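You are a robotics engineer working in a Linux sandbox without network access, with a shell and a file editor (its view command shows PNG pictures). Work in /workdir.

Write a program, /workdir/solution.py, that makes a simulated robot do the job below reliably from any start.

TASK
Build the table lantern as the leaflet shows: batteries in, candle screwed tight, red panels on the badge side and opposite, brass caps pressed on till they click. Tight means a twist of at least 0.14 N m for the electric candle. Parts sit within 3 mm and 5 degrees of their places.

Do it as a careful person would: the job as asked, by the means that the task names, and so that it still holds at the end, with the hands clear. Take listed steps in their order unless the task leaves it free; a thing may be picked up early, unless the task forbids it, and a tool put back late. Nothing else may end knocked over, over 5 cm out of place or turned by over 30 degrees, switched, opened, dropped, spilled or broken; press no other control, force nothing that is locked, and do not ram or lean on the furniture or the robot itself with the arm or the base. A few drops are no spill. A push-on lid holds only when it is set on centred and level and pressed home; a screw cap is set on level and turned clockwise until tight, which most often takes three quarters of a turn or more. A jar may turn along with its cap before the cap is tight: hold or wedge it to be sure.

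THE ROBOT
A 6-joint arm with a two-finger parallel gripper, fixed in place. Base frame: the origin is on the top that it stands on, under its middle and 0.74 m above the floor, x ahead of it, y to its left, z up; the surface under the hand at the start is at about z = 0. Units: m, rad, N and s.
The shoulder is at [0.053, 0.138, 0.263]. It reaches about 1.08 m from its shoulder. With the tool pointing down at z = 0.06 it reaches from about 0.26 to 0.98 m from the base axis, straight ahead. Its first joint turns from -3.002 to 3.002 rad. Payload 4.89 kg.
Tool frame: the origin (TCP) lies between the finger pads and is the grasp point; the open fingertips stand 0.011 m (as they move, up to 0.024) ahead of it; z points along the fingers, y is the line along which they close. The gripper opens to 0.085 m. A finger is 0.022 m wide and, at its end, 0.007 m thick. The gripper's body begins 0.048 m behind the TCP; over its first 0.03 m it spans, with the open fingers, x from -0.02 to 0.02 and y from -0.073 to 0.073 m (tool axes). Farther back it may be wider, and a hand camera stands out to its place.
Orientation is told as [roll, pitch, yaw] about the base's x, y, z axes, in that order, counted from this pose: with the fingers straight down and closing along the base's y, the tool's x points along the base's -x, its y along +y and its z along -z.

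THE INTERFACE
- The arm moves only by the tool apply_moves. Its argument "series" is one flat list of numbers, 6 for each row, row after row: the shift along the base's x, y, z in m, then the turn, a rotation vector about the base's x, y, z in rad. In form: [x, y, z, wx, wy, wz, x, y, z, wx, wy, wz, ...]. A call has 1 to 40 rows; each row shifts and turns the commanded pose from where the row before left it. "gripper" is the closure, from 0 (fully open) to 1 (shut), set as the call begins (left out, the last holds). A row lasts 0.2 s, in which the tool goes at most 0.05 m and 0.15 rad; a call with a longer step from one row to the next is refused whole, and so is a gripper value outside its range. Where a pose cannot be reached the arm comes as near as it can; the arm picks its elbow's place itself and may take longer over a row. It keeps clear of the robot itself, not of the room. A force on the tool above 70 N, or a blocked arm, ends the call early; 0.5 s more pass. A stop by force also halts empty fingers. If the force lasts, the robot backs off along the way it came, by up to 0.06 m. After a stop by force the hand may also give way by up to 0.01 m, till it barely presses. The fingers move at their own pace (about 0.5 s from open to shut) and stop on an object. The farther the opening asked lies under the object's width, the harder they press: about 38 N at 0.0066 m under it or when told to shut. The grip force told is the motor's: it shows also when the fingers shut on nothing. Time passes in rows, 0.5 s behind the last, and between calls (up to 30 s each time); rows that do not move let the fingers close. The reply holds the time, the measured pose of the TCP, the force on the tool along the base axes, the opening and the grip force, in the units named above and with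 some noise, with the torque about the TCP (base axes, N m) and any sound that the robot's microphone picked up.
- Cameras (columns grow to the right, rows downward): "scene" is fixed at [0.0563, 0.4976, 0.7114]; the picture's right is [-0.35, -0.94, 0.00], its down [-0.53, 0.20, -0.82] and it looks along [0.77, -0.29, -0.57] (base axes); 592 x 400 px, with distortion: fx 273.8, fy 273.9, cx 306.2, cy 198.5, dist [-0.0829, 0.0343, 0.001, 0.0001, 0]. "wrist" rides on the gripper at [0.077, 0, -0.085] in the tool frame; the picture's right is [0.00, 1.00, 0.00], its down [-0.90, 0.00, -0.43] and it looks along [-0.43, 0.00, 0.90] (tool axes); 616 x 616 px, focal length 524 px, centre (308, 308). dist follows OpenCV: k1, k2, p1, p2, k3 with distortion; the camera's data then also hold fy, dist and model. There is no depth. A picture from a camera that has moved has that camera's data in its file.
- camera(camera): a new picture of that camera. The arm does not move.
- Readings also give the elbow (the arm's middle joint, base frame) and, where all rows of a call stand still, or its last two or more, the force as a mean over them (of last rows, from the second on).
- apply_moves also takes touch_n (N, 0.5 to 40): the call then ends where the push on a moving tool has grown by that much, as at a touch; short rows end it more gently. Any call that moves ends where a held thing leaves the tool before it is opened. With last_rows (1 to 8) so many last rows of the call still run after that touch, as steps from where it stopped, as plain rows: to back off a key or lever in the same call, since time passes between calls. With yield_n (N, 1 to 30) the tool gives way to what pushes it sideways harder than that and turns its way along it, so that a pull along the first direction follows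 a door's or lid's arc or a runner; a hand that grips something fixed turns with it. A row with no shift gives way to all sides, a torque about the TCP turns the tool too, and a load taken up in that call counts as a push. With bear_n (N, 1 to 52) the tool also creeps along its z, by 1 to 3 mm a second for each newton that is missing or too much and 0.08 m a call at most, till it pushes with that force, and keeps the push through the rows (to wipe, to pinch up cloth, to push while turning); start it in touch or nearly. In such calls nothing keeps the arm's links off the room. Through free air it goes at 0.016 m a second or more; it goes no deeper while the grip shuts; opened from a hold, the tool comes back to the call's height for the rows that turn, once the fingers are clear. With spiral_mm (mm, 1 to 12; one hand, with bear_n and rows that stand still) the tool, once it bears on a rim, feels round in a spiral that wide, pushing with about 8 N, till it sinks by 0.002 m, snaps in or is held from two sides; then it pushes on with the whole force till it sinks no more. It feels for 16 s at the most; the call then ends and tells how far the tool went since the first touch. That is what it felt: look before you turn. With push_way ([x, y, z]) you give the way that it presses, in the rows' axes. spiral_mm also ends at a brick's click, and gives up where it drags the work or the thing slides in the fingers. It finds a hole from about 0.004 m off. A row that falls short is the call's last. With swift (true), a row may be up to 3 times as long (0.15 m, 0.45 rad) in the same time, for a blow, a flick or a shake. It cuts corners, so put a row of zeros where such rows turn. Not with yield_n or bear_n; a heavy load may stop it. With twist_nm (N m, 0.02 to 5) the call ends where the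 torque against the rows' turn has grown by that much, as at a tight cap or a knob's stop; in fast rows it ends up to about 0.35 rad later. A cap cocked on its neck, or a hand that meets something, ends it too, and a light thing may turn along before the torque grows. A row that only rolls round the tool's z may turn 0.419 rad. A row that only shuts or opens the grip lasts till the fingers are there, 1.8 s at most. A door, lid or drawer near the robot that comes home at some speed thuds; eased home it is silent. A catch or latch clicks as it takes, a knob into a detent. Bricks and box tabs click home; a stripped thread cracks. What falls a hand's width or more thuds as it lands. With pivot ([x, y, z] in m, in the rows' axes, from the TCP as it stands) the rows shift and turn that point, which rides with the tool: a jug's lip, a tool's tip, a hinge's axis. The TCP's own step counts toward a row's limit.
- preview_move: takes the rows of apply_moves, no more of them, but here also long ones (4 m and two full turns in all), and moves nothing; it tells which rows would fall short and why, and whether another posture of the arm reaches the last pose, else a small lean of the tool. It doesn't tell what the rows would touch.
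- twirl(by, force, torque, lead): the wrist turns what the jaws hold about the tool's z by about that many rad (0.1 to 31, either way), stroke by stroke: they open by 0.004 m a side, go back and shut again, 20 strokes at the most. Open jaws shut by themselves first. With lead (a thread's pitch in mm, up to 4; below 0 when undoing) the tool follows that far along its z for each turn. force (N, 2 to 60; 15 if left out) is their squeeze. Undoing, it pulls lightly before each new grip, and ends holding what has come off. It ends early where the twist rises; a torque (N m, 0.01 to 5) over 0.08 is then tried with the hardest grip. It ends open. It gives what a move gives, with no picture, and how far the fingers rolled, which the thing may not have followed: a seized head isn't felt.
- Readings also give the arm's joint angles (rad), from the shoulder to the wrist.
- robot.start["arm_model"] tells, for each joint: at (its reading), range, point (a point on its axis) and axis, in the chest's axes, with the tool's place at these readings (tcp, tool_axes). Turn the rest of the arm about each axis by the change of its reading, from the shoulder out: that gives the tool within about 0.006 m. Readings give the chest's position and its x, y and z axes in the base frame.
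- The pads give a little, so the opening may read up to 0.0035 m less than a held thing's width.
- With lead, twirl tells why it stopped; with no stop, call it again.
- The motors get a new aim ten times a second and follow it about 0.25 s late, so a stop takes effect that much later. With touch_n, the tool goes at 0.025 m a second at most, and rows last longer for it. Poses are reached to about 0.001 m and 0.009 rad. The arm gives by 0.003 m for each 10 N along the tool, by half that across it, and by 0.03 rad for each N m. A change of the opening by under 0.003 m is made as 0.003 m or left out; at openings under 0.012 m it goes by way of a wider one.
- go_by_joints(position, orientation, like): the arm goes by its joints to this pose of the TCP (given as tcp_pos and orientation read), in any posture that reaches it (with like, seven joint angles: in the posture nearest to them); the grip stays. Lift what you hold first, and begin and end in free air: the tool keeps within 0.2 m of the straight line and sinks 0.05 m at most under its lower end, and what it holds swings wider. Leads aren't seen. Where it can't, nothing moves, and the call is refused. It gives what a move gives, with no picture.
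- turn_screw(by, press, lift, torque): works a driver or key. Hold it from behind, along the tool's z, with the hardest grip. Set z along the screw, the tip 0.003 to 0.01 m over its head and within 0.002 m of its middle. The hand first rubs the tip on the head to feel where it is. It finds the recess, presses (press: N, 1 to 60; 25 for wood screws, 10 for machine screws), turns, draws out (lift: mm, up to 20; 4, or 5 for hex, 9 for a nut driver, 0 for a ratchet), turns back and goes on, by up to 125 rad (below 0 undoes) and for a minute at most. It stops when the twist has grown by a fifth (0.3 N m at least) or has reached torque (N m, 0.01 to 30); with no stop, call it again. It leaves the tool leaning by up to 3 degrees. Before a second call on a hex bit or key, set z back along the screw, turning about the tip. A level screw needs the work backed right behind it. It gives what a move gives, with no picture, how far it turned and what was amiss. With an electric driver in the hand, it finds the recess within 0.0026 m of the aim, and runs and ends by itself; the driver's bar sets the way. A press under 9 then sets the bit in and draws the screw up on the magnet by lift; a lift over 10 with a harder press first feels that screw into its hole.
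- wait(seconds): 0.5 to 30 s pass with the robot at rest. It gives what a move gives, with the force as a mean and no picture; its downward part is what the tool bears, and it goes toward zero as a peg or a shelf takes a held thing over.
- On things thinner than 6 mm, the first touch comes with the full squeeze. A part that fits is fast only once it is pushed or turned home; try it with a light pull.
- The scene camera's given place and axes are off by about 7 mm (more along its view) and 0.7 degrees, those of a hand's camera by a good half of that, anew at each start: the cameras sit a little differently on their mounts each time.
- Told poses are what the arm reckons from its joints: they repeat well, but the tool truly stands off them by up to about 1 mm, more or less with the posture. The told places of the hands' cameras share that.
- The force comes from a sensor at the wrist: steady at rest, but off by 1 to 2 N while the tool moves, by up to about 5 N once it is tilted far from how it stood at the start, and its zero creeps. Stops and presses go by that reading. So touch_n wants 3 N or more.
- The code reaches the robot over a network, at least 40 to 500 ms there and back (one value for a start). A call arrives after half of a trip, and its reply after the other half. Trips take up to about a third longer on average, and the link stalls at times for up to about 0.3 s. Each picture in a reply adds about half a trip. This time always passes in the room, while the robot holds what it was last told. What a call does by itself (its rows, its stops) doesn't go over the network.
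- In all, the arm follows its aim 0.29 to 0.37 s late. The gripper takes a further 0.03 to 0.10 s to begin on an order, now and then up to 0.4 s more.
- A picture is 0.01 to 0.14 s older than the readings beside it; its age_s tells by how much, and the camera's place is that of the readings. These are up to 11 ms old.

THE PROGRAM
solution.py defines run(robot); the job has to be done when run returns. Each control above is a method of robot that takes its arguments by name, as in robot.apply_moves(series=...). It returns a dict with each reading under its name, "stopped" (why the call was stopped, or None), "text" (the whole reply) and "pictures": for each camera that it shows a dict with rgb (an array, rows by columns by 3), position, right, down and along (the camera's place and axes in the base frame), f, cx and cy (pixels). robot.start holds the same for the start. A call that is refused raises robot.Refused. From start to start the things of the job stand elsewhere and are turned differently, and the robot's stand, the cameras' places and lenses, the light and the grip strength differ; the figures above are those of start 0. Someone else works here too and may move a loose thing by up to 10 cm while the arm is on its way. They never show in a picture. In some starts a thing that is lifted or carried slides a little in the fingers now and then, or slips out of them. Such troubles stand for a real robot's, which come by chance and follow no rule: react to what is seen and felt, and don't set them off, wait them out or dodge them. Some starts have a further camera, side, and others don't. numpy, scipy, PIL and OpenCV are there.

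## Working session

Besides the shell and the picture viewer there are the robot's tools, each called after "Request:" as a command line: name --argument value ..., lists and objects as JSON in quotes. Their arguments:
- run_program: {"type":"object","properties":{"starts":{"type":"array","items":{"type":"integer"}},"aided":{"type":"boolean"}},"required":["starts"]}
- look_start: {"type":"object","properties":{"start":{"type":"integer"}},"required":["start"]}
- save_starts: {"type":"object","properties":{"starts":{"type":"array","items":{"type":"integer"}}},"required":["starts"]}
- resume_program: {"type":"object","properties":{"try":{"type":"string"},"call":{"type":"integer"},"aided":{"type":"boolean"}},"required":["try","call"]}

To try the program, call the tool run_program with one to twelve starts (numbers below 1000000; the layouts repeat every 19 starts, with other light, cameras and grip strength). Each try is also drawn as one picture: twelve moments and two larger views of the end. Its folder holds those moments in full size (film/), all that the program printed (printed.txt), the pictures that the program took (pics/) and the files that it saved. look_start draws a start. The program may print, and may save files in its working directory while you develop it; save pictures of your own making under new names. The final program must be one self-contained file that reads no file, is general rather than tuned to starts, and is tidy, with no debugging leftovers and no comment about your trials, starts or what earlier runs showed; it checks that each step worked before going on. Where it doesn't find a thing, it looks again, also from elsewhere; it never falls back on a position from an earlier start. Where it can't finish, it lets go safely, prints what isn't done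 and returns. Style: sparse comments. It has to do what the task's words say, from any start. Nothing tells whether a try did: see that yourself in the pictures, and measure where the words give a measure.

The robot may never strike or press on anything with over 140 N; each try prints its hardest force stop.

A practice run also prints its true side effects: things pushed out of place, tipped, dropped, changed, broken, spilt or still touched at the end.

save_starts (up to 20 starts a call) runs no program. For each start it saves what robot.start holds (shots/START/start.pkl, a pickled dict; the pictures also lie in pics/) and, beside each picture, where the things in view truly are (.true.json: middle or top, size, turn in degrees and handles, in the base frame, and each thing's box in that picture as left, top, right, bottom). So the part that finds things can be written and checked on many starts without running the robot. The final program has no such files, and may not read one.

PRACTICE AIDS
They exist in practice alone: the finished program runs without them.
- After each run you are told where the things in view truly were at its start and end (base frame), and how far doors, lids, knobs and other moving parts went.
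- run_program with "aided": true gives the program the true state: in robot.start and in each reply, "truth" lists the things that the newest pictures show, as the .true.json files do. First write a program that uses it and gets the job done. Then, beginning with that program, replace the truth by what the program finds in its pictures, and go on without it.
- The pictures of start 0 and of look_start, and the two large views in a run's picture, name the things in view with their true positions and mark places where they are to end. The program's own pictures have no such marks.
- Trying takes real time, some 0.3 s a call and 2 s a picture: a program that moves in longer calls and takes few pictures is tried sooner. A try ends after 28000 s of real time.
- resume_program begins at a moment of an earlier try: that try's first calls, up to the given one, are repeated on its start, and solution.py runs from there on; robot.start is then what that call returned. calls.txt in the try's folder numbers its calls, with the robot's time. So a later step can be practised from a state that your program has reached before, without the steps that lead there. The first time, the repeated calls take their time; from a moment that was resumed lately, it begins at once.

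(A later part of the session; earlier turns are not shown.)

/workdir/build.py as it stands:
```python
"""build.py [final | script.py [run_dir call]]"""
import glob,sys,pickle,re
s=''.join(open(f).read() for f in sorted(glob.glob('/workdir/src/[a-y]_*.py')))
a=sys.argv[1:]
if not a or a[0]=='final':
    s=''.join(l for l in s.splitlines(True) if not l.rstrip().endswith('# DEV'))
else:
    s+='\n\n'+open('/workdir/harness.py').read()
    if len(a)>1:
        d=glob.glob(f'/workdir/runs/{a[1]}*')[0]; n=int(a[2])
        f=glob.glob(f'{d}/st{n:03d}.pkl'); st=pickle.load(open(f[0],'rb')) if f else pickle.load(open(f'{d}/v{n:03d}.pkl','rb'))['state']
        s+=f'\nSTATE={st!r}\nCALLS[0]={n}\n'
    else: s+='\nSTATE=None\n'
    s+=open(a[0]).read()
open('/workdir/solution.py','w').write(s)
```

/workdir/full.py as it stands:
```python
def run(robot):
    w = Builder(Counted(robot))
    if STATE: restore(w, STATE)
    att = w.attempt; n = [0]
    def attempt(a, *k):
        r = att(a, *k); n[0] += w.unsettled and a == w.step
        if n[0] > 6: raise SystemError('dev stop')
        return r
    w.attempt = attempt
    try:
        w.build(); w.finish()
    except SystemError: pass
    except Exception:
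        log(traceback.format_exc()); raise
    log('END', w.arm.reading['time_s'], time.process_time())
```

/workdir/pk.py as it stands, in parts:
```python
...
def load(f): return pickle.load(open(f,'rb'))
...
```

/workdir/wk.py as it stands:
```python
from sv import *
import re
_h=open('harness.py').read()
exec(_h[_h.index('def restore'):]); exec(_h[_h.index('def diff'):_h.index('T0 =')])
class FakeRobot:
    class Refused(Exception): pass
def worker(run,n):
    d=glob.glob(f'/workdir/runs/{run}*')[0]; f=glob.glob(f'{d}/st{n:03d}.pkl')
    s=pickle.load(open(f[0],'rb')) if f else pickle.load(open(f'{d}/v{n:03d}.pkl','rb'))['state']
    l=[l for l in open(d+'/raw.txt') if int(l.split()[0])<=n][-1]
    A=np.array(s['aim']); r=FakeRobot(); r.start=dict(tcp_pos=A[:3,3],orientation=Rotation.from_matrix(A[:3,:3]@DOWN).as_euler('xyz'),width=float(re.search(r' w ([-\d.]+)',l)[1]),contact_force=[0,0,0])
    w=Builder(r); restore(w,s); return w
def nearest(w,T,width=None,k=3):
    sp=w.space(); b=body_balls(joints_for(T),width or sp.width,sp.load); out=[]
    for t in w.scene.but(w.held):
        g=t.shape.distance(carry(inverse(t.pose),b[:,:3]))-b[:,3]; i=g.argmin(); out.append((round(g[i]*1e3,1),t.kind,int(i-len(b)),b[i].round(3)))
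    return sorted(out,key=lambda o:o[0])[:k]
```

```bash
cd /workdir && cat src/d_scene.py
```

```text
# ---------------------------------------------------------------- finding things

WORK_AREA = ((0.05, -0.85), (1.05, 0.75))
# kind of rack: what it holds and how high that stands off the table
RACKS = {"post rack": ("post", 0.005), "panel rack": ("panel", 0.004), "strip rack": ("strip", 0.004)}
RACK_LEAN = {"panel": 0.14, "strip": 0.24}


def bare(t):
    return (np.ptp(t, axis=-1) < 0.17) & (np.abs(t[..., 1]) < 0.6)


def brassy(t):
    return t[..., 1] - t[..., 2] > 0.75


def green(t):
    return (t[..., 1] - t[..., 0] > 0.16) & (t[..., 1] - t[..., 2] > 0.03)


def creamy(t):
    return (t[..., 1] > 0.35) & (t[..., 0] - t[..., 2] > 0.08) & (t[..., 0] - t[..., 2] < 0.6)


def reddish(t):
    return t[..., 0] - t[..., 1] > 0.85


def bluish(t):
    return t[..., 2] - t[..., 0] > 0.2


def walnut(t):
    return (t[..., 0] - t[..., 1] > np.maximum(t[..., 1] - t[..., 2] + 0.04, 0.24)) & (t[..., 1] < 0.1) & ~reddish(t)


def tipped(quarters, height):
    return pose((0, 0, height * MM), rot(EY * quarters * PI / 2))


# the ways in which a part can be put down and gripped again, the upright one first
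RESTS = {
    "battery": [pose(), tipped(1, 7.1)],
    "candle": [pose(), tipped(1, 24)],
    "cap": [pose(), tipped(1, 9)],
    "post": [pose()] + [tipped(1, 9) @ turned(EZ, k * PI / 2) for k in range(4)],
    "strip": [pose()],
    "panel": [pose()],
    "frame": [pose(), tipped(0.7, 65), tipped(0.7, 65) @ turned(EZ, PI / 2)],
}
# the colour that gives a round thing away, and how far up its axis it lies
CUES = {"battery": [(green, 0.017)], "cap": [(brassy, 0.009)], "candle": [(brassy, 0.08), (creamy, 0.035)]}

GLYPH = (".#..........", ".##########.", ".....####...", "....#######.", ".##########.", "..#.#######.",
         "..####..###.", "..#########.", ".##########.", ".#..#######.", ".#..#######.")


def least_score(kind):
    """The share of a thing's edges that have to show. Fewer will do where its colour gives it away."""
    return 0.41 if kind in CUES else 0.48


def marking(cue, xs, ys, zs, shows):
    """A colour, a grid of a part's points given in mm, and weights that count for or against the colour there."""
    points = np.array(list(itertools.product(xs, ys, zs)), float)
    coloured = np.array([shows(*point) for point in points])
    return cue, points * MM, np.where(coloured, 1 / coloured.sum(), -1 / np.sum(~coloured))


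def in_disc(x, _, z):
    row, column = int((76 - z) // 4), int((x + 24) // 4)
    return np.hypot(x, z - 56) < 35 and not (0 <= row < 11 and 0 <= column < 12 and GLYPH[row][column] == "#")


def in_lattice(x, _, z):
    return abs(x) < 44 and 7.5 < z < 26 and abs(z - 26 + 18.5 * abs(x % 22 - 11) / 11) > 3


# for each kind, the markings of each of its sorts; a search starts from the first marking
MARKINGS = {
    "panel": [[marking(reddish, range(-38, 39, 4), [-1], range(18, 95, 4), in_disc)],
              [marking(bluish, range(-48, 49, 8), [-1], range(4, 90, 8), lambda x, _, z: abs(x) < 44 and 9 < z < 66)]],
    "strip": [[marking(reddish, np.arange(-18, 19) * 2.75, [-1.5], (3, 10, 14.5, 19, 23.5, 31), in_lattice)]],
    "post": [[marking(brassy, (-7, 0, 7), (-7, 0, 7), range(163, 204, 5), lambda x, y, z: x == y == 0 and 171 < z < 194),
              marking(walnut, (-16, -5, 5, 16), (-16, -5, 5, 16), range(11, 170, 22), lambda x, y, _: np.hypot(x, y) < 9)]],
    "frame": [[marking(walnut, range(-80, 81, 20), range(-80, 81, 20), [6],
                       lambda x, y, _: max(abs(x), abs(y)) == 60 or (y == 0 and abs(x) < 60))]],
}


def breed_poses(shape, markings, views, masks, table):
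    """Poses of any attitude that suit a part's colours and edges, bred from random ones. The best come first."""
    chance, seeds = np.random.default_rng(len(views)), []
    maps = [[np.float32(cue(view.tints) & mask) for cue, _, _ in markings] for view, mask in zip(views, masks)]
    for view, (first, *_) in zip(views, maps):
        _, labels, stats, _ = cv2.connectedComponentsWithStats(np.uint8(first))
        pixels = np.argwhere(first * stats[labels, cv2.CC_STAT_AREA] > 20)
        if len(pixels):
            odds = stats[labels[tuple(pixels.T)], cv2.CC_STAT_AREA] ** -0.7
            seeds += [view.hit(pixel[::-1], table.z + 0.25 * chance.uniform() ** 3)
                      for pixel in chance.choice(pixels, 800, p=odds / odds.sum())]
    seeds = np.repeat([spot for spot in seeds if table.inset(spot) > -0.06], 6, axis=0)
    if not len(seeds):
        return []
    anchors, edges = markings[0][1][markings[0][2] > 0], shape.edges[::len(shape.edges) // 70]

    def merit(axes, origins, blurred):
        total = 0
        for view, images in zip(views, blurred):
            C = view.pose
            A, o = np.float32(C[:3, :3].T @ axes), np.float32((origins - C[:3, 3]) @ C[:3, :3])[..., None]

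            def project(points):
                local = (A.reshape(-1, 3) @ np.float32(points.T)).reshape(len(A), 3, -1) + o
                scale = np.float32(view.focal) / np.maximum(local[:, 2], 0.01)
                return np.dstack([local[:, k] * scale + np.float32(view.middle[k]) for k in (0, 1)])

            colour = sum(sample(image, project(points)) @ weights for image, (_, points, weights) in zip(images, markings))
            at = project(edges[:, 0])
            u, v = np.moveaxis(project(edges[:, 0] + 0.002 * edges[:, 1]) - at, -1, 0)
            a, b = np.moveaxis(sample(view.field, at), -1, 0)
            inside = np.all(np.abs(at - view.middle) < view.size / 2, axis=-1)
            total = total + colour + np.mean(inside * (a * (v * v - u * u) - 2 * b * u * v) / (u * u + v * v + 0.1), axis=1)
        return total

    axes = Rotation.from_quat(chance.normal(size=(len(seeds), 4))).as_matrix()
    origins = seeds - np.einsum("nij,nj->ni", axes, chance.choice(anchors, len(seeds)))
    for count, size in ((400, 1), (200, 0.6), (80, 0.35), (40, 0.2), (20, 0.1)):
        blurred = [[cv2.GaussianBlur(image, (0, 0), 7 * size) * mask for image in row] for row, mask in zip(maps, masks)]
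        scores = np.concatenate([merit(axes[k:k + 5000], origins[k:k + 5000], blurred) for k in range(0, len(axes), 5000)])
        axes, origins, scores = (a[np.argsort(-scores)[:count]] for a in (axes, origins, scores))
        for _ in range(int(2000 / np.sqrt(count))):
            step = size * chance.normal(size=(2, len(axes), 3)) * chance.uniform(size=(2, len(axes), 3))
            new_axes = axes @ Rotation.from_rotvec(0.4 * step[0]).as_matrix()
            new_origins = origins + 0.015 * step[1] + np.einsum("nij,nj->ni", axes - new_axes, chance.choice(anchors, len(axes)))
            new_scores = merit(new_axes, new_origins, blurred)
            won = new_scores > scores
            axes[won], origins[won], scores[won] = new_axes[won], new_origins[won], new_scores[won]
    return [pose(origins[k], axes[k]) for k in np.argsort(-scores)]


def lookalikes(kind, T):
    """The poses that are easily taken for this one."""
    if kind == "post":
        return [T @ turned(EZ, k * PI / 6) for k in range(12)]
    if kind == "frame":
        middle, turns = pose(0.006 * EZ), [turned(EX, a) @ turned(EZ, b) for a in (0, PI) for b in (0, PI / 2)]
    else:
        middle = pose(np.mean(SHAPES[kind].bounds, axis=0))
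        turns = [turned(EY, a) for a in np.arange(0, 6, PI / 2 if kind == "panel" else PI)]
    return [T @ middle @ turn @ inverse(middle) for turn in turns]


def colour_match(markings, T, views, things):
    """Near 1 where the part's colours show just where they should."""
    def share(cue, points):
        found = cue(tint_at(carry(T, points), views, things))
        return found.sum() / (len(found) + 1)
    return np.mean([share(cue, points[weights > 0]) - share(cue, points[weights < 0]) for cue, points, weights in markings])


class Table:
    def __init__(self):
        self.z, self.outline = 0.0, None

    def grid(self, step):
        x, y = np.meshgrid(*(np.arange(low, high, step) for low, high in zip(*WORK_AREA)))
        return np.dstack([x, y, 0 * x + self.z])

    def find_outline(self, views, things):
        """Takes the table for the rectangle round the things and the bare patches that border on them."""
        grid, votes = self.grid(0.01), 0
        points = grid.reshape(-1, 3)
        for view in views:
            votes = votes + view.sees(points, things) * np.where(bare(sample(view.tints, view.project(points))), 1, -1)
        clear = cv2.erode((votes > 0).reshape(grid.shape[:2]).astype(np.uint8), None)
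        patches = cv2.connectedComponents(clear)[1].ravel()
        taken = np.concatenate([carry(t.pose, t.shape.cloud) for t in things if t.kind != "leaflet"])
        bordering = patches[(patches > 0) & (cdist(points, taken[::10]).min(1) < 0.05)]
        top = np.r_[taken, points[np.isin(patches, bordering)]]
        self.outline = cv2.boxPoints(cv2.minAreaRect(top[:, :2].astype(np.float32)))

    def spots(self, inset):
        return np.array([spot for spot in self.grid(0.02).reshape(-1, 3) if self.inset(spot) > inset])

    def inset(self, point):
        return cv2.pointPolygonTest(self.outline, (float(point[0]), float(point[1])), True)


class Scene:
    def __init__(self, things, table):
        self.things, self.table = list(things), table

    @property
    def z(self):
        return self.table.z

    def all(self, kind):
        return [t for t in self.things if t.kind == kind]

    def but(self, *left_out):
        return [t for t in self.things if t not in left_out]

    def find_base(self, plan, lens):
        """The base, or None. Its look from several places also gives a first idea of how the camera sits."""
        shape, fits = SHAPES["base"], []
        places = [T for z in np.arange(-0.04, 0.061, 0.02) for T in plan.matches(shape, level(0, 0, z), PI / 2, 2)]
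        for T, a in itertools.product(places, (0, PI / 2)):
            lens.error = np.eye(4)
            found = fit(shape, T @ turned(EZ, a), plan.views, (0.01, 0.01, 0.02, 0, 0, 0.1), reach=0.01, lens=lens)
            fits.append((found.score * (found.count > 150), found.pose, lens.error))
        score, T, lens.error = max(fits, key=lambda f: f[0])
        log('base', desc(T), score, 'next', max(f[0] for f in fits if apart(f[1], T)[0] > 0.08))  # DEV
        return Thing("base", T) if score > 0.7 else None

    def find_rack(self, kind, plan):
        """Adds the rack and the four parts in it."""
        shape, (part, foot) = SHAPES[kind], RACKS[kind]
        pattern = slab(*(shape.bounds[1] - shape.bounds[0]) / MM, 5, False)
        top = (foot + SHAPES[part].bounds[1][2]) / MM
        for x in RACK_SLOTS / MM:
            if part == "post":
                pattern.patch((x, 0, top - 23), 9 * EX, 9 * EY)
            for off in {"post": (), "panel": (-5, 5), "strip": (-2, 2)}[part]:
                pattern.line((x + off, -53, top), (x + off, 53, top), EZ)
        best, choice = 0.0, None
        for T in plan.matches(pattern, level(0, 0, self.z), PI, 6):
            views = showing(plan.views, T[:3, 3], shape.radius)
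            found = fit(shape, T, views, ON_TABLE, self.things + rack_load(kind, T), reach=0.008)
            rack, load = Thing(kind, found.pose), rack_load(kind, found.pose)
            fits = [fit_racked(t, views, self.things + [rack] + [o for o in load if o is not t]) for t in load]
            score = min(found.score, np.mean([f.score for f in fits]))
            if score > best and self.room_for(rack):
                best, choice = score, (rack, load, fits)
        if best > 0.33:
            rack, load, fits = choice
            for thing, found in zip(load, fits):
                thing.pose = found.pose
            self.things += [rack] + load

    def empty_slots(self, kind):
        """Parts of this kind as they would stand in the free slots of their rack."""
        return [part for rack in self.all(kind + " rack") for part in rack_load(rack.kind, rack.pose)
                if all(apart(part.pose, t.pose)[0] > 0.01 for t in self.all(kind))]

    def room_for(self, thing):
        if thing.astray:
            return all(np.linalg.norm(o.centre - thing.centre) > 0.03 for o in self.all(thing.kind))
        spokes = carry(thing.pose, thing.shape.cloud) - thing.centre
        points = np.concatenate([thing.centre + share * spokes for share in (0, 0.35, 0.7, 1)])
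        return all(o.shape.distance(carry(inverse(o.pose), points)).min() + o.shape.berth > -0.004
                   and np.linalg.norm(o.centre - thing.centre) > 0.01 for o in self.but(thing))

    def find_flat(self, kind, plan):
        """Places where the pictures show a flat-sided thing of this kind stand on the table, the best first."""
        shape, fits = SHAPES[kind], []
        for T in plan.matches(shape, level(0, 0, self.z), PI, 5):
            views = showing(plan.views, T[:3, 3], shape.radius)
            if kind == "frame":
                T = max((T, T @ turned(EZ, PI / 2)), key=lambda P: fit(FRAME_HANDLE, P, views, ON_TABLE).score)
            fits.append(fit(shape, T, views, ON_TABLE, self.things, reach=0.005))
        return sorted((f for f in fits if f.count > 40), key=lambda f: -f.support)

    def find_astray(self, kind, views):
        """Places where the pictures show a fallen flat-sided part, however it lies, the best first."""
        shape, masks, fits = SHAPES[kind], [], []
        for view in views:
            mask = np.pad(np.ones(view.size[::-1] - 2, np.uint8), 1)
            for thing in self.all(kind):
                pixels = view.project(carry(thing.pose, thing.shape.cloud))
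                if np.abs(pixels).max() < 5000:
                    cv2.fillConvexPoly(mask, cv2.convexHull(np.int32(pixels)), 0)
            masks.append(mask > 0)
        for markings in MARKINGS[kind]:
            guesses = []
            for T in breed_poses(shape, markings, views, masks, self.table):
                if len(guesses) < 3 and not any(near(T, P, 0.005, 0.1) for P in guesses):
                    guesses.append(T)
            for T in [P for guess in guesses for P in lookalikes(kind, guess)]:
                found = fit(shape, T, views, ANY_WAY, self.things)
                match = colour_match(markings, found.pose, views, self.things)
                found.match = match  # DEV
                if found.support > 2.5 and match > 0.28:
                    fits.append((found.score + match, found))
        return [found for _, found in sorted(fits, key=lambda pair: -pair[0])]

    def find_leaflet(self, plan):
        """Adds or replaces the leaflet if it shows."""
        shape, others, fits = SHAPES["leaflet"], self.but(*self.all("leaflet")), []
        for T in plan.matches(shape, level(0, 0, self.z), 2 * PI, 16):
            found = fit(shape, T, plan.views, (0.02, 0.02, 0.005, 0, 0, 0.2), others, reach=0.02)
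            ahead = found.pose[0, 3] > 0.25
            if ahead and found.count > 120 and found.score > 0.25 and is_paper(found.pose, plan.views):
                fits.append(found)
        log('leaflet', [(desc(f.pose), round(f.score, 2), f.count) for f in sorted(fits, key=lambda f: -f.score)[:3]])  # DEV
        if fits:
            T = max(fits, key=lambda f: f.score ** 2 * f.count).pose
            self.things = others + [Thing("leaflet", level(*T[:2, 3], self.z, heading(T[:3, 0])))]

    def surfaces(self, view, pixel, height):
        """Where a pixel's ray is at this height over the table, and over any low top that it meets."""
        yield view.hit(pixel, self.z + height)
        for thing in self.things:
            if thing.kind in (*RACKS, "base", "holder"):
                spot = view.hit(pixel, self.z + thing.shape.boxes[0][1][2] + height)
                if thing.shape.distance(carry(inverse(thing.pose), [spot - (height + 0.001) * EZ]))[0] < 0:
                    yield spot

    def colour_spots(self, kind, views):
        """Each patch of a round thing's colour: its place, and a pose of the thing with the patch at the origin."""
        for (cue, along), rest in itertools.product(CUES[kind], RESTS[kind]):
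            anchor, spots = carry(rest, along * EZ), []
            least, most = (0.035, 0.075) if cue is creamy else (0.004, 0.03)
            for view in views:
                _, _, stats, middles = cv2.connectedComponentsWithStats(cue(view.tints).astype(np.uint8))
                for area, pixel in zip(stats[1:, cv2.CC_STAT_AREA], middles[1:]):
                    for spot in self.surfaces(view, pixel, anchor[2]) if area > 12 else ():
                        size = np.sqrt(area) * np.linalg.norm(spot - view.pose[:3, 3]) / view.focal
                        if (least < size < most and spot[0] > 0.1 and np.hypot(*spot[:2]) < 1.1
                                and all(np.linalg.norm(spot - s) > 0.005 for s in spots)
                                and view.sees(spot[None], self.things)[0]):
                            spots.append(spot)
                            yield spot, pose(-anchor) @ rest

    def find_round(self, kind, views):
        """Places where the pictures show a round thing of this kind, the best first."""
        shape, fits = SHAPES[kind], []
        for spot, rest in self.colour_spots(kind, views):
            best = showing(views, spot, 0)[:4]
            yaws = [0] if rest[2, 2] > 0.9 else np.arange(0, 2 * PI, min(PI / 8, 0.012 / shape.radius))
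            for T in likeliest(shape, [level(*spot, yaw) @ rest for yaw in yaws], best, self.things, 0.006, 0.0015)[:3]:
                fits.append(fit(shape, T, best, ON_TABLE, self.things, reach=0.1 * shape.radius))
        return sorted((f for f in fits if f.count > 25), key=lambda f: -f.score)

    def add_found(self, kind, fits, wanted, astray=False):
        added = []
        for found in fits:
            thing = Thing(kind, found.pose)
            thing.astray = astray
            if found.score > least_score(kind) and len(self.all(kind)) < wanted and self.room_for(thing):
                self.things.append(thing)
                added.append(thing)
        return added


def rack_load(kind, T):
    part, foot = RACKS[kind]
    return [Thing(part, T @ level(x, 0, foot, PI / 2)) for x in RACK_SLOTS]


def fit_racked(thing, views, others):
    """How a part stands in the slot in whose middle it was put."""
    if thing.kind == "post":
        turns, spread = [turned(EZ, k * PI / 2) for k in range(4)], (0.001, 0.001, 0.0005, 0.008, 0.008, 0.02)
    else:
        turns = [turned(EX, a) for a in np.linspace(-1, 1, 25) * RACK_LEAN[thing.kind]]
        spread = (0.002, 0.001, 0.0005, 0.02, 0.002, 0.01)
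    T = likeliest(thing.shape, [thing.pose @ turn for turn in turns], views, others, 0.001, 0.001)[0]
    return fit(thing.shape, T, views, spread, others, T, 0.003 if thing.kind == "post" else 0.002)


def showing(views, point, radius):
    """The views that have this ball in their field, the nearest first."""
    def depth(view):
        return np.linalg.norm(point - view.pose[:3, 3])

    def inside(view):
        if not radius:
            return view.sees(point[None])[0]
        return np.all(np.abs(view.project(point) - view.middle) < view.size / 2 + radius * view.focal / depth(view))
    return sorted(filter(inside, views), key=depth)


def table_colour(views):
    """The middling colour of the cooler parts of the pictures, most of which are table."""
    logs = np.concatenate([view.logs[:view.size[1] // 2:8, ::8].reshape(-1, 3) for view in views])
    warmth = logs[:, 0] - logs[:, 2]
    return np.median(logs[warmth < np.percentile(warmth, 5) + 0.2], axis=0)


def is_paper(T, views):
    across, up = np.meshgrid(np.linspace(-0.2, 0.2, 12), np.linspace(0.03, 0.97, 8))
    t = tint_at(carry(T, np.c_[across.ravel(), 0.149 * up.ravel(), 0.005 + 0.259 * up.ravel()]), views, ())
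    return len(t) > 30 and np.mean((t[:, 1] > -0.65) & (np.abs(t[:, 0] - t[:, 2] - 0.47) < 0.28)) > 0.5


def is_red(T, views, things):
    """Whether a panel's print is red rather than blue, or None if too little of it shows."""
    x, z = (grid.ravel() for grid in np.meshgrid(np.linspace(-0.04, 0.04, 9), np.linspace(0.02, 0.095, 9)))
    tints = [np.zeros((0, 3))]
    for view in views:
        facing = unit(carry(inverse(T), view.pose[:3, 3]))[1]
        if abs(facing) > 0.2:
            tints.append(tint_at(carry(T, np.c_[x, 0 * x + 0.004 * np.sign(facing), z]), [view], things))
    t = np.concatenate(tints)
    share = np.mean(t[:, 0] - t[:, 1] > 0.7) - np.mean(t[:, 0] - t[:, 2] < -0.1) if len(t) > 25 else 0.0
    return bool(share > 0) if abs(share) > 0.08 else None


def facing_badge(T, views, things):
    """The base's pose, turned by quarters so that its red badge lies toward -y, or None if no badge shows."""
    badge = np.c_[np.linspace(-0.012, 0.012, 9), np.full(9, -0.0772), np.full(9, 0.029)]

    def glow(P):
        t = tint_at(carry(P, badge), views, [*things, Thing("base", P)])
        return np.percentile(2 * t[:, 0] - 1.5 * t[:, 1], 75) if len(t) else -np.inf
    best = max((T @ turned(EZ, k * PI / 2) for k in range(4)), key=glow)
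    return best if glow(best) > 0.6 else None


def grooved(T, face, views, things):
    """1 where the views show a dark groove along this face of a post, -1 where they show none, else 0."""
    line = np.linspace(0.04, 0.165, 16)[:, None] * EZ + 0.009 * face
    lanes, darkness = [carry(T, line + off * np.cross(EZ, face)) for off in (-0.006, 0, 0.006)], []
    for view in views:
        seen = view.sees(lanes[0], things) & view.sees(lanes[2], things)
        if seen.sum() > 3 and unit(carry(inverse(T), view.pose[:3, 3]) - 0.12 * EZ) @ face > 0.2:
            left, middle, right = (sample(view.logs, view.project(lane[seen]))[:, 0] for lane in lanes)
            darkness.append(np.median(np.minimum(left, right) - middle))
    return np.sign(max(darkness, default=0.25) - 0.25)


def facing_grooves(T, views, things, both):
    """A post's pose, turned by quarters to suit its grooves, or None if in doubt or if not both show as asked."""
    seen = np.array([grooved(T, face, views, things) for face in (EX, EY, -EX, -EY)])
    turns = [k for k in range(4) if np.all(seen * np.roll((1, 1, -1, -1), k) >= 0)]
    return T @ turned(EZ, turns[0] * PI / 2) if len(turns) == 1 and np.sum(seen > 0) > both else None
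```

```bash
cd /workdir && ls runs/044_start132 | grep -c '^v'; ls runs/044_start132 | grep '^v' | head -3; python3 - <<'E'
import glob,pickle
fs=sorted(glob.glob('/workdir/runs/044_start132/v*.pkl'),key=lambda f:int(f.split('/v')[-1][:-4]))
tr=pickle.load(open(fs[3],'rb'))['truth']
print(str(tr)[:600])
E
cat rec.sh; ./rec.sh 044_start132 | cut -c1-150 | head -70
```

```text
190
v003.pkl
v005.pkl
v007.pkl
[{'name': 'lantern base', 'centre': [0.678, -0.339, 0.048], 'size': [0.156, 0.156, 0.055], 'yaw': 89.0, 'tilt': 0, 'foot_top_z': [0.02, 0.075]}, {'name': 'lantern battery', 'centre': [0.533, -0.09, 0.045], 'size': [0.014, 0.014, 0.05], 'yaw': 171.0, 'tilt': 0, 'foot_top_z': [0.02, 0.071]}, {'name': 'lantern battery', 'centre': [0.784, -0.379, 0.045], 'size': [0.014, 0.014, 0.05], 'yaw': -147.0, 'tilt': 0, 'foot_top_z': [0.02, 0.071]}, {'name': 'grooved post', 'centre': [0.59, -0.148, 0.122], 'size': [0.018, 0.018, 0.194], 'yaw': 90.0, 'tilt': 0, 'foot_top_z': [0.025, 0.219]}, {'name': 'grooved
#!/bin/bash
# only lines that concern recovery
python3 - "$@" <<'PY'
import sys,re,glob
L=open(glob.glob(f'/workdir/runs/{sys.argv[1]}*')[0]+'/log.txt').read().split('\n')
a=int(sys.argv[2]) if sys.argv[2:] else 0; b=int(sys.argv[3]) if sys.argv[3:] else 9999
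show=False; last=None; started=False
for l in L:
    m=re.match(r'\[(\d+) \d+s\] *(.*)',l)
    if not m: 
        if 'Error' in l or 'File' in l: print(l)
        continue
    n,t=int(m[1]),m[2]
    if t.startswith(('INJECTED','SETBACK')): show=started=True
    if t.startswith('TAKE'):
        z=float(re.search(r',([-\d.]+)\)',t)[1]); tilt=float(re.search(r'tilt ([\d.]+)',t)[1]); k=t.split()[1]
        show=started and not (k in('post','panel','strip') and tilt<6 and (23<z<25.6 or 3<z<5.6))
    if show and a<=n<=b and not t.startswith(('lantern','true','push','slots','SETBACK dropped','seen','slid','twist')) and 'slipped out' not in t and t!=last:
        last=t; t=re.sub(r' \[[-\d. ]{22,}\]$','',t); t=re.sub(r'(\d\d)\.\d',r'\1',t); t=re.sub(r' +',' ',t).replace('mm r','r')
        print(n,t[:110])
PY
143 INJECTED panel
148 search panel []
173 SETBACK a panel is not to be found
195 search panel []
195 SETBACK a panel is not to be found
217 search panel []
217 SETBACK a panel is not to be found
239 search panel []
239 SETBACK a panel is not to be found
239 GIVE UP panel
242 SETBACK the panel is not where it was
247 search panel ['(630,-608,23) yaw -179 tilt 6.1']
253 marks panel 3
253 TAKE panel (630,-608,23) yaw -179 tilt 6.1 0.106
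256 confirm d(0.0,-0.0,0.2)r(-1,-0,-3) 0.859 120
258 gripped 0.0048 d(0.9,0.4,0.4)r(-1,-3,-1) [ 0.4 -2.6 0.8] 41
259 PUT 10
262 hold d(-0.3,0.5,-0.1)r(-0,4,1) 0.798 110
263 lower d(0.8,0.4,135)r(0,1,1) [ 0.6 -0.1 0.4]
264 lower d(1.2,0.4,0.1)r(0,-1,1) [-0.6 -0.4 1.3]
301 INJECTED strip
306 search strip []
331 SETBACK a strip is not to be found
353 search strip []
353 SETBACK a strip is not to be found
375 search strip []
375 SETBACK a strip is not to be found
397 search strip []
397 SETBACK a strip is not to be found
397 GIVE UP strip
460 TAKE frame (711,57,19) yaw 102 tilt 0.0 0
463 confirm d(0.2,0.2,0.0)r(0,0,0) 0.865 220
465 gripped 0.0141 d(-0.0,0.6,-0.7)r(2,0,0) [0. 0.2 1.5] 44
466 PUT 15
469 hold d(0.4,0.1,-0.0)r(0,-1,1) 0.841 155
470 lower d(-0.5,0.7,8.0)r(2,1,-1) [ 0.1 0.2 -0.8]
471 lower d(-0.7,0.3,0.1)r(-0,1,-1) [0.1 0.1 0.7]
473 TAKE cap (319,-650,28) yaw 0.0 tilt 90 0.859
477 confirm d(0.0,-1.4,0.8)r(8,-0,0) 0.647 53
479 gripped 0.0173 d(-0.5,-0.2,-0.4)r(3,-0,3) [-2.9 0.1 -0.3] 45
480 PUT 19
483 INJECTED cap
492 hint cap (527,-509,19) yaw 0.0 tilt 0.0 0.702 -> 0.716 ['(527,-509,19) yaw 0.0 tilt 0.0']
492 search cap ['(527,-509,19) yaw 0.0 tilt 0.0']
492 TAKE cap (527,-509,19) yaw 0.0 tilt 0.0 0.46
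495 confirm d(0.0,-0.1,0.0)r(0,0,0) 0.757 46
497 gripped 0.0179 d(0.8,-0.3,-0.5)r(1,1,-4) [-0.4 0.7 0.1] 44
498 PUT 19
501 INJECTED cap
510 hint cap (501,-542,28) yaw 21 tilt 90 0.626 -> 0.599 ['(501,-542,28) yaw 21 tilt 90']
510 search cap ['(501,-542,28) yaw 21 tilt 90']
510 TAKE cap (518,42,28) yaw 62 tilt 90 0.859
513 confirm d(0.0,-0.0,0.7)r(-9,0,-0) 0.735 52
515 gripped 0.0176 d(-0.5,-0.1,-0.4)r(-3,5,2) [-0.2 -1. 0.1] 45
516 PUT 19
519 hold d(0.2,-0.2,0.0)r(0,-0,-0) 0.646 38
520 lower d(0.3,0.3,2.5)r(1,0,3) [ 1.4 -0.8 11]
526 PRESS cap 0 2.1
532 pressed True 0.798
533 TAKE cap (501,-542,28) yaw 21 tilt 90 0.05
536 confirm d(0.0,-0.2,0.2)r(-16,0,-0) 0.689 62
538 gripped 0.0173 d(-0.4,-0.2,0.2)r(1,5,-2) [-1.5 0.5 -0.1] 44
539 DOWN (664,101,28) yaw 60 tilt 90
541 hold d(0.4,-0.1,-0.0)r(-0,17,-0) 0.66 32
542 down d(-0.1,-0.5,0.5)r(-1,6,-2) [-0.2 0.1 0.3]
544 TAKE cap (664,101,28) yaw 60 tilt 90 0.859
547 confirm d(0.0,-0.3,0.8)r(2,-0,0) 0.728 52
549 gripped 0.0173 d(-0.2,-0.6,-1.0)r(-2,-0,-0) [-1. -0.6 -0.6] 44
550 PUT 17
554 hold d(-0.3,0.3,-0.0)r(-0,1,-0) 0.685 29
```

View /workdir/runs/044_start132/film.png

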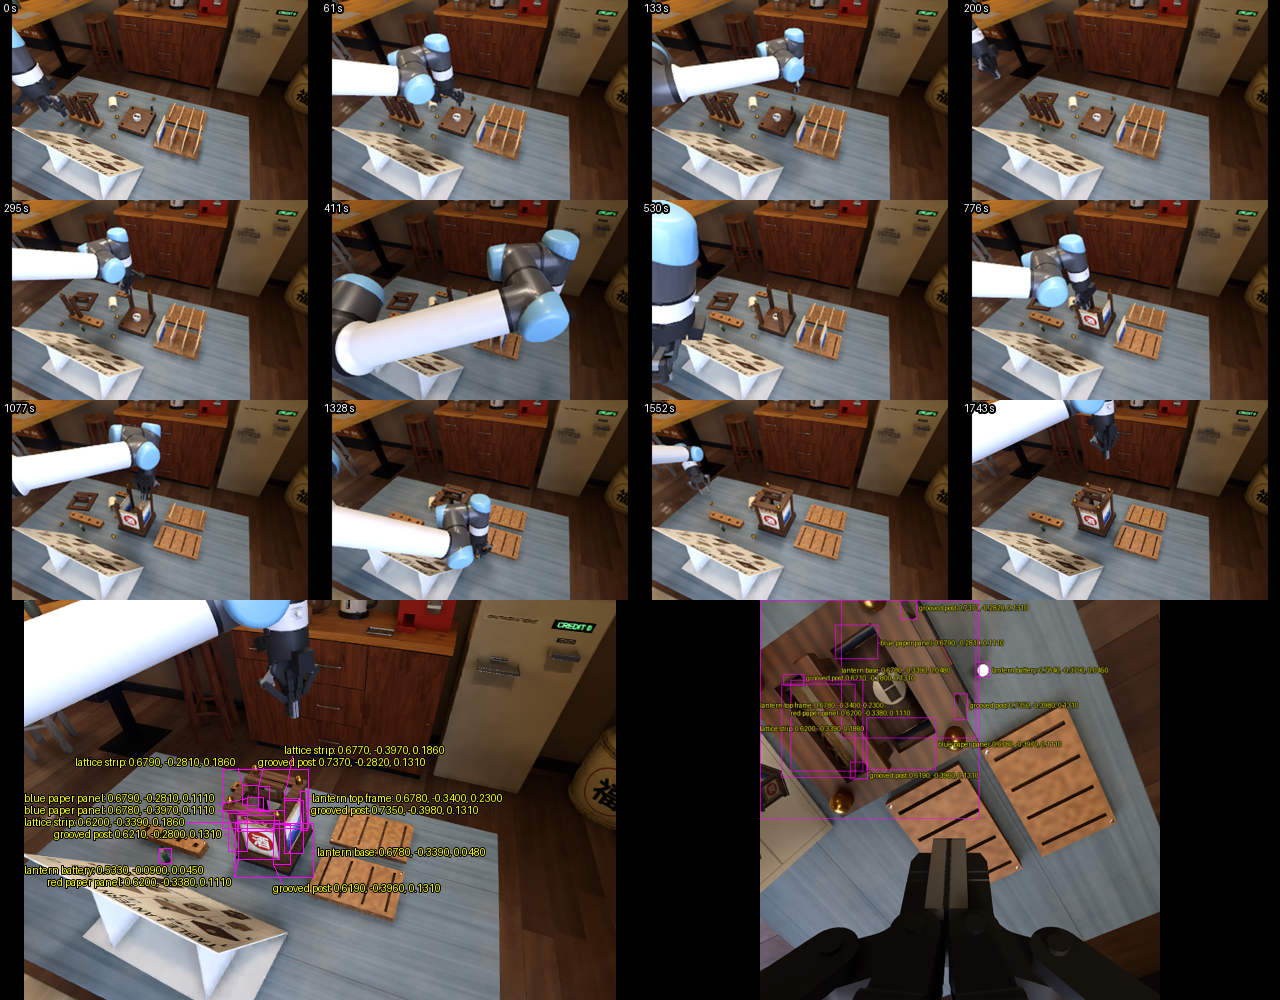

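```bash
cd /workdir && cat e3.py; python3 - <<'E'
import glob,pickle,numpy as np
fs=sorted(glob.glob('/workdir/runs/044_start132/v*.pkl'),key=lambda f:int(f.split('/v')[-1][:-4]))
names=set()
for f in fs:
    tr=pickle.load(open(f,'rb'))['truth'] or []
    names|={t['name'] for t in tr}
print(names)
s=pickle.load(open(fs[-1],'rb'))['state']
for t in s['things']:
    if t['kind'] in('candle','holder','frame'): print(t['kind'],np.array(t['pose'])[:3,3])
E
grep -n "candle" runs/044_start132/log.txt | head; grep -n "heard\|leant" runs/044_start132/raw.txt | cut -c1-60,200-400 | head -20
```

```text
ODDS = dict(battery=0, candle=0, post=.01, panel=.3, strip=.4, frame=.3, cap=.3)
class Clumsy(Builder):
    skip = []; dropping = False
    def free_seats(s, kind=None):
        return [x for x in super().free_seats(kind) if x not in s.skip and ODDS[x.kind]]
    def insert(s, seats):
        s.dropping = not s.held.astray and s.rng.random() < ODDS[s.held.kind]
        super().insert(seats)
    def go(s, T):
        if not (s.dropping and s.held): return super().go(T)
        s.dropping = False; arm = s.arm
        route = s.space().route(arm.aim, T)
        poses = [P for a, b in zip(route, route[1:]) for P in joint_line(a, b)]
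        n = s.rng.integers(1, len(poses))
        arm.follow(poses[:n]); arm.follow(poses[n:n + 1], gripper=0.3); arm.grip(0); arm.lose_track()
        log('INJECTED', s.held.kind); raise Trouble('dropped')
def run(robot):
    w = Clumsy(Counted(robot)); w.rng = np.random.default_rng(int(abs(robot.start['tcp_pos'][0]) * 1e4))
    if STATE: restore(w, STATE)
    att = w.attempt; n = [0, 0]
    def attempt(a, *k):
        r = att(a, *k)
        if a == w.step:
            done = sum(t.secured for t in w.seated)
            n[:] = [n[0] + w.unsettled if done == n[1] else 0, done]
            if n[0] > 4 and not w.held:
                seat = (w.free_seats() or [None])[0]
                if w.held or not seat or seat.kind in ('post', 'frame'): raise SystemError('dev stop')
                log('GIVE UP', seat.kind); n[0] = 0; w.last_seen.clear()
                w.scene.things = [t for t in w.scene.things if t.seat or not t.astray]
                left = [t for t in w.scene.all(seat.kind) if not t.seat]
                seat = next((x for x in w.free_seats(seat.kind) if sum(t.red == x.red for t in left) < sum(y.red == x.red for y in w.free_seats(x.kind))), None)
                if seat is None: NEEDED['strip'] -= 1; return r
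                w.skip.append(seat); NEEDED[seat.kind] -= 1
                if seat.kind == 'panel': w.skip.append(SEATS[SEATS.index(seat) + 4])
        return r
    w.attempt = attempt
    try:
        w.build(); w.finish()
    except SystemError: pass
    except Exception:
        log(traceback.format_exc())
    log('END', w.arm.reading['time_s'], time.process_time())
{'red paper panel', 'lantern base', 'lantern battery', 'lattice strip', 'lantern top frame', 'grooved post', 'blue paper panel'}
frame [ 0.67761    -0.33896867  0.2049274 ]
holder [ 0.84043654 -0.14995864  0.0199274 ]
candle [ 0.71306334 -0.16633411  0.0439274 ]
12:[38 251s]   hint candle (712.7,-166.7,43.9) yaw 35.5 tilt 90.0 0.802 -> 0.793 ['(713.1,-166.3,43.9) yaw 35.8 tilt 90.0']
39:  candle (713.1,-166.3,43.9) yaw 35.8 tilt 90.0
98:142 apply 1 [  6.26   7.5    0.14  -0.04   0.03 138.24] { a turn about the tool's z of: [1.047, -4.887] heard: thud
99:143 apply 2 [0. 0. 0. 0. 0. 0.] {'gripper': 1.0} t 392.2  allow a turn about the tool's z of: [1.047, -4.887] heard: thud
199:300 apply 1 [ -5.54   8.04   5.61 -37.58  59.85 116.96] llow a turn about the tool's z of: [3.665, -2.269] heard: thud, thud
324:482 apply 1 [ 15.5   14.01  -4.8  100.06 -58.39  60.91] joints allow a turn about the tool's z of: [1.222, -4.712] heard: thud
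337:500 apply 1 [   4.4     6.35   -1.13   16.18   -5.6  -13oints allow a turn about the tool's z of: [2.094, -3.84] heard: thud
361:531 apply 1 [-0.52  0.26 -2.5   0.    0.    0.  ] {} t 1the tool's z of: [1.571, -4.363] heard: snap
391:566 apply 1 [-0.24  0.09 -2.5   0.    0.    0.  ] {} t 1 tool's z of: [5.236, -0.698] heard: snap
426:606 apply 1 [-0.19  0.   -2.5   0.    0.    0.  ] {} t 1he tool's z of: [5.236, -0.698] heard: snap
444:627 apply 1 [  3.8  -40.95  -2.26  60.55  -9.55 -24.6 ] nts allow a turn about the tool's z of: [1.92, -4.014] heard: thud, thud
445:628 apply 2 [0. 0. 0. 0. 0. 0.] {'gripper': 1.0} t 1671.] joints allow a turn about the tool's z of: [1.92, -4.014] heard: thud, thud, thud
468:658 apply 1 [-0.17  0.27 -2.5   0.    0.    0.  ] {} t 1 tool's z of: [1.571, -4.363] heard: snap
```

```bash
cd /workdir && cp -r src src_bak_044 && (python3 dry.py 025_start38 025_start42 025_start44 025_start46 026_start48 026_start51 > o1.txt 2>&1 &) ; python3 dry.py 025_start39 025_start43 025_start45 026_start47 026_start52 026_start56 > o2.txt 2>&1; sleep 20; tail -n 12 o1.txt o2.txt | cut -c1-220; python3 build.py full.py
```

```text
==> o1.txt <==
025_start38 27s down 1 slide ['leaflet', 'leaflet'] q [-1.2 -0.6] {'the lantern is built': 1}
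025_start42 22s down 2 slide ['leaflet', 'leaflet', 'leaflet'] q [-1.6 -0.5] {'restock cap': 1}
025_start44 29s down 1 slide ['leaflet', 'leaflet', 'leaflet'] q [-1.6 -0.4] {'restock cap': 1}
025_start46 28s down 3 slide ['leaflet', 'leaflet'] q [-1.6 -0.5] {'the lantern is built': 1}
026_start48 23s down 3 slide [] q [-1.2 -0.2] {'the lantern is built': 1}
026_start51 20s down 2 slide [] q [-1.2 -0.1] {'the lantern is built': 1}

==> o2.txt <==
025_start39 27s down 4 slide ['leaflet', 'leaflet'] q [-1.6 -0.1] {'the lantern is built': 1}
025_start43 24s down 2 slide ['leaflet', 'leaflet'] q [-1.6 -0.3] {'the lantern is built': 1}
025_start45 32s down 3 slide ['leaflet', 'leaflet'] q [-1.7 -0.3] {'the lantern is built': 1}
026_start47 42s down 5 slide ['leaflet', 'leaflet', 'leaflet', 'leaflet'] q [-1.7 -0.9] {'the lantern is built': 1}
026_start52 25s down 3 slide ['leaflet', 'leaflet'] q [-1.6 -0.3] {'the lantern is built': 1}
026_start56 47s down 4 slide ['leaflet', 'leaflet', 'leaflet', 'leaflet'] q [-1.6 -0.7] {'the lantern is built': 1}
```

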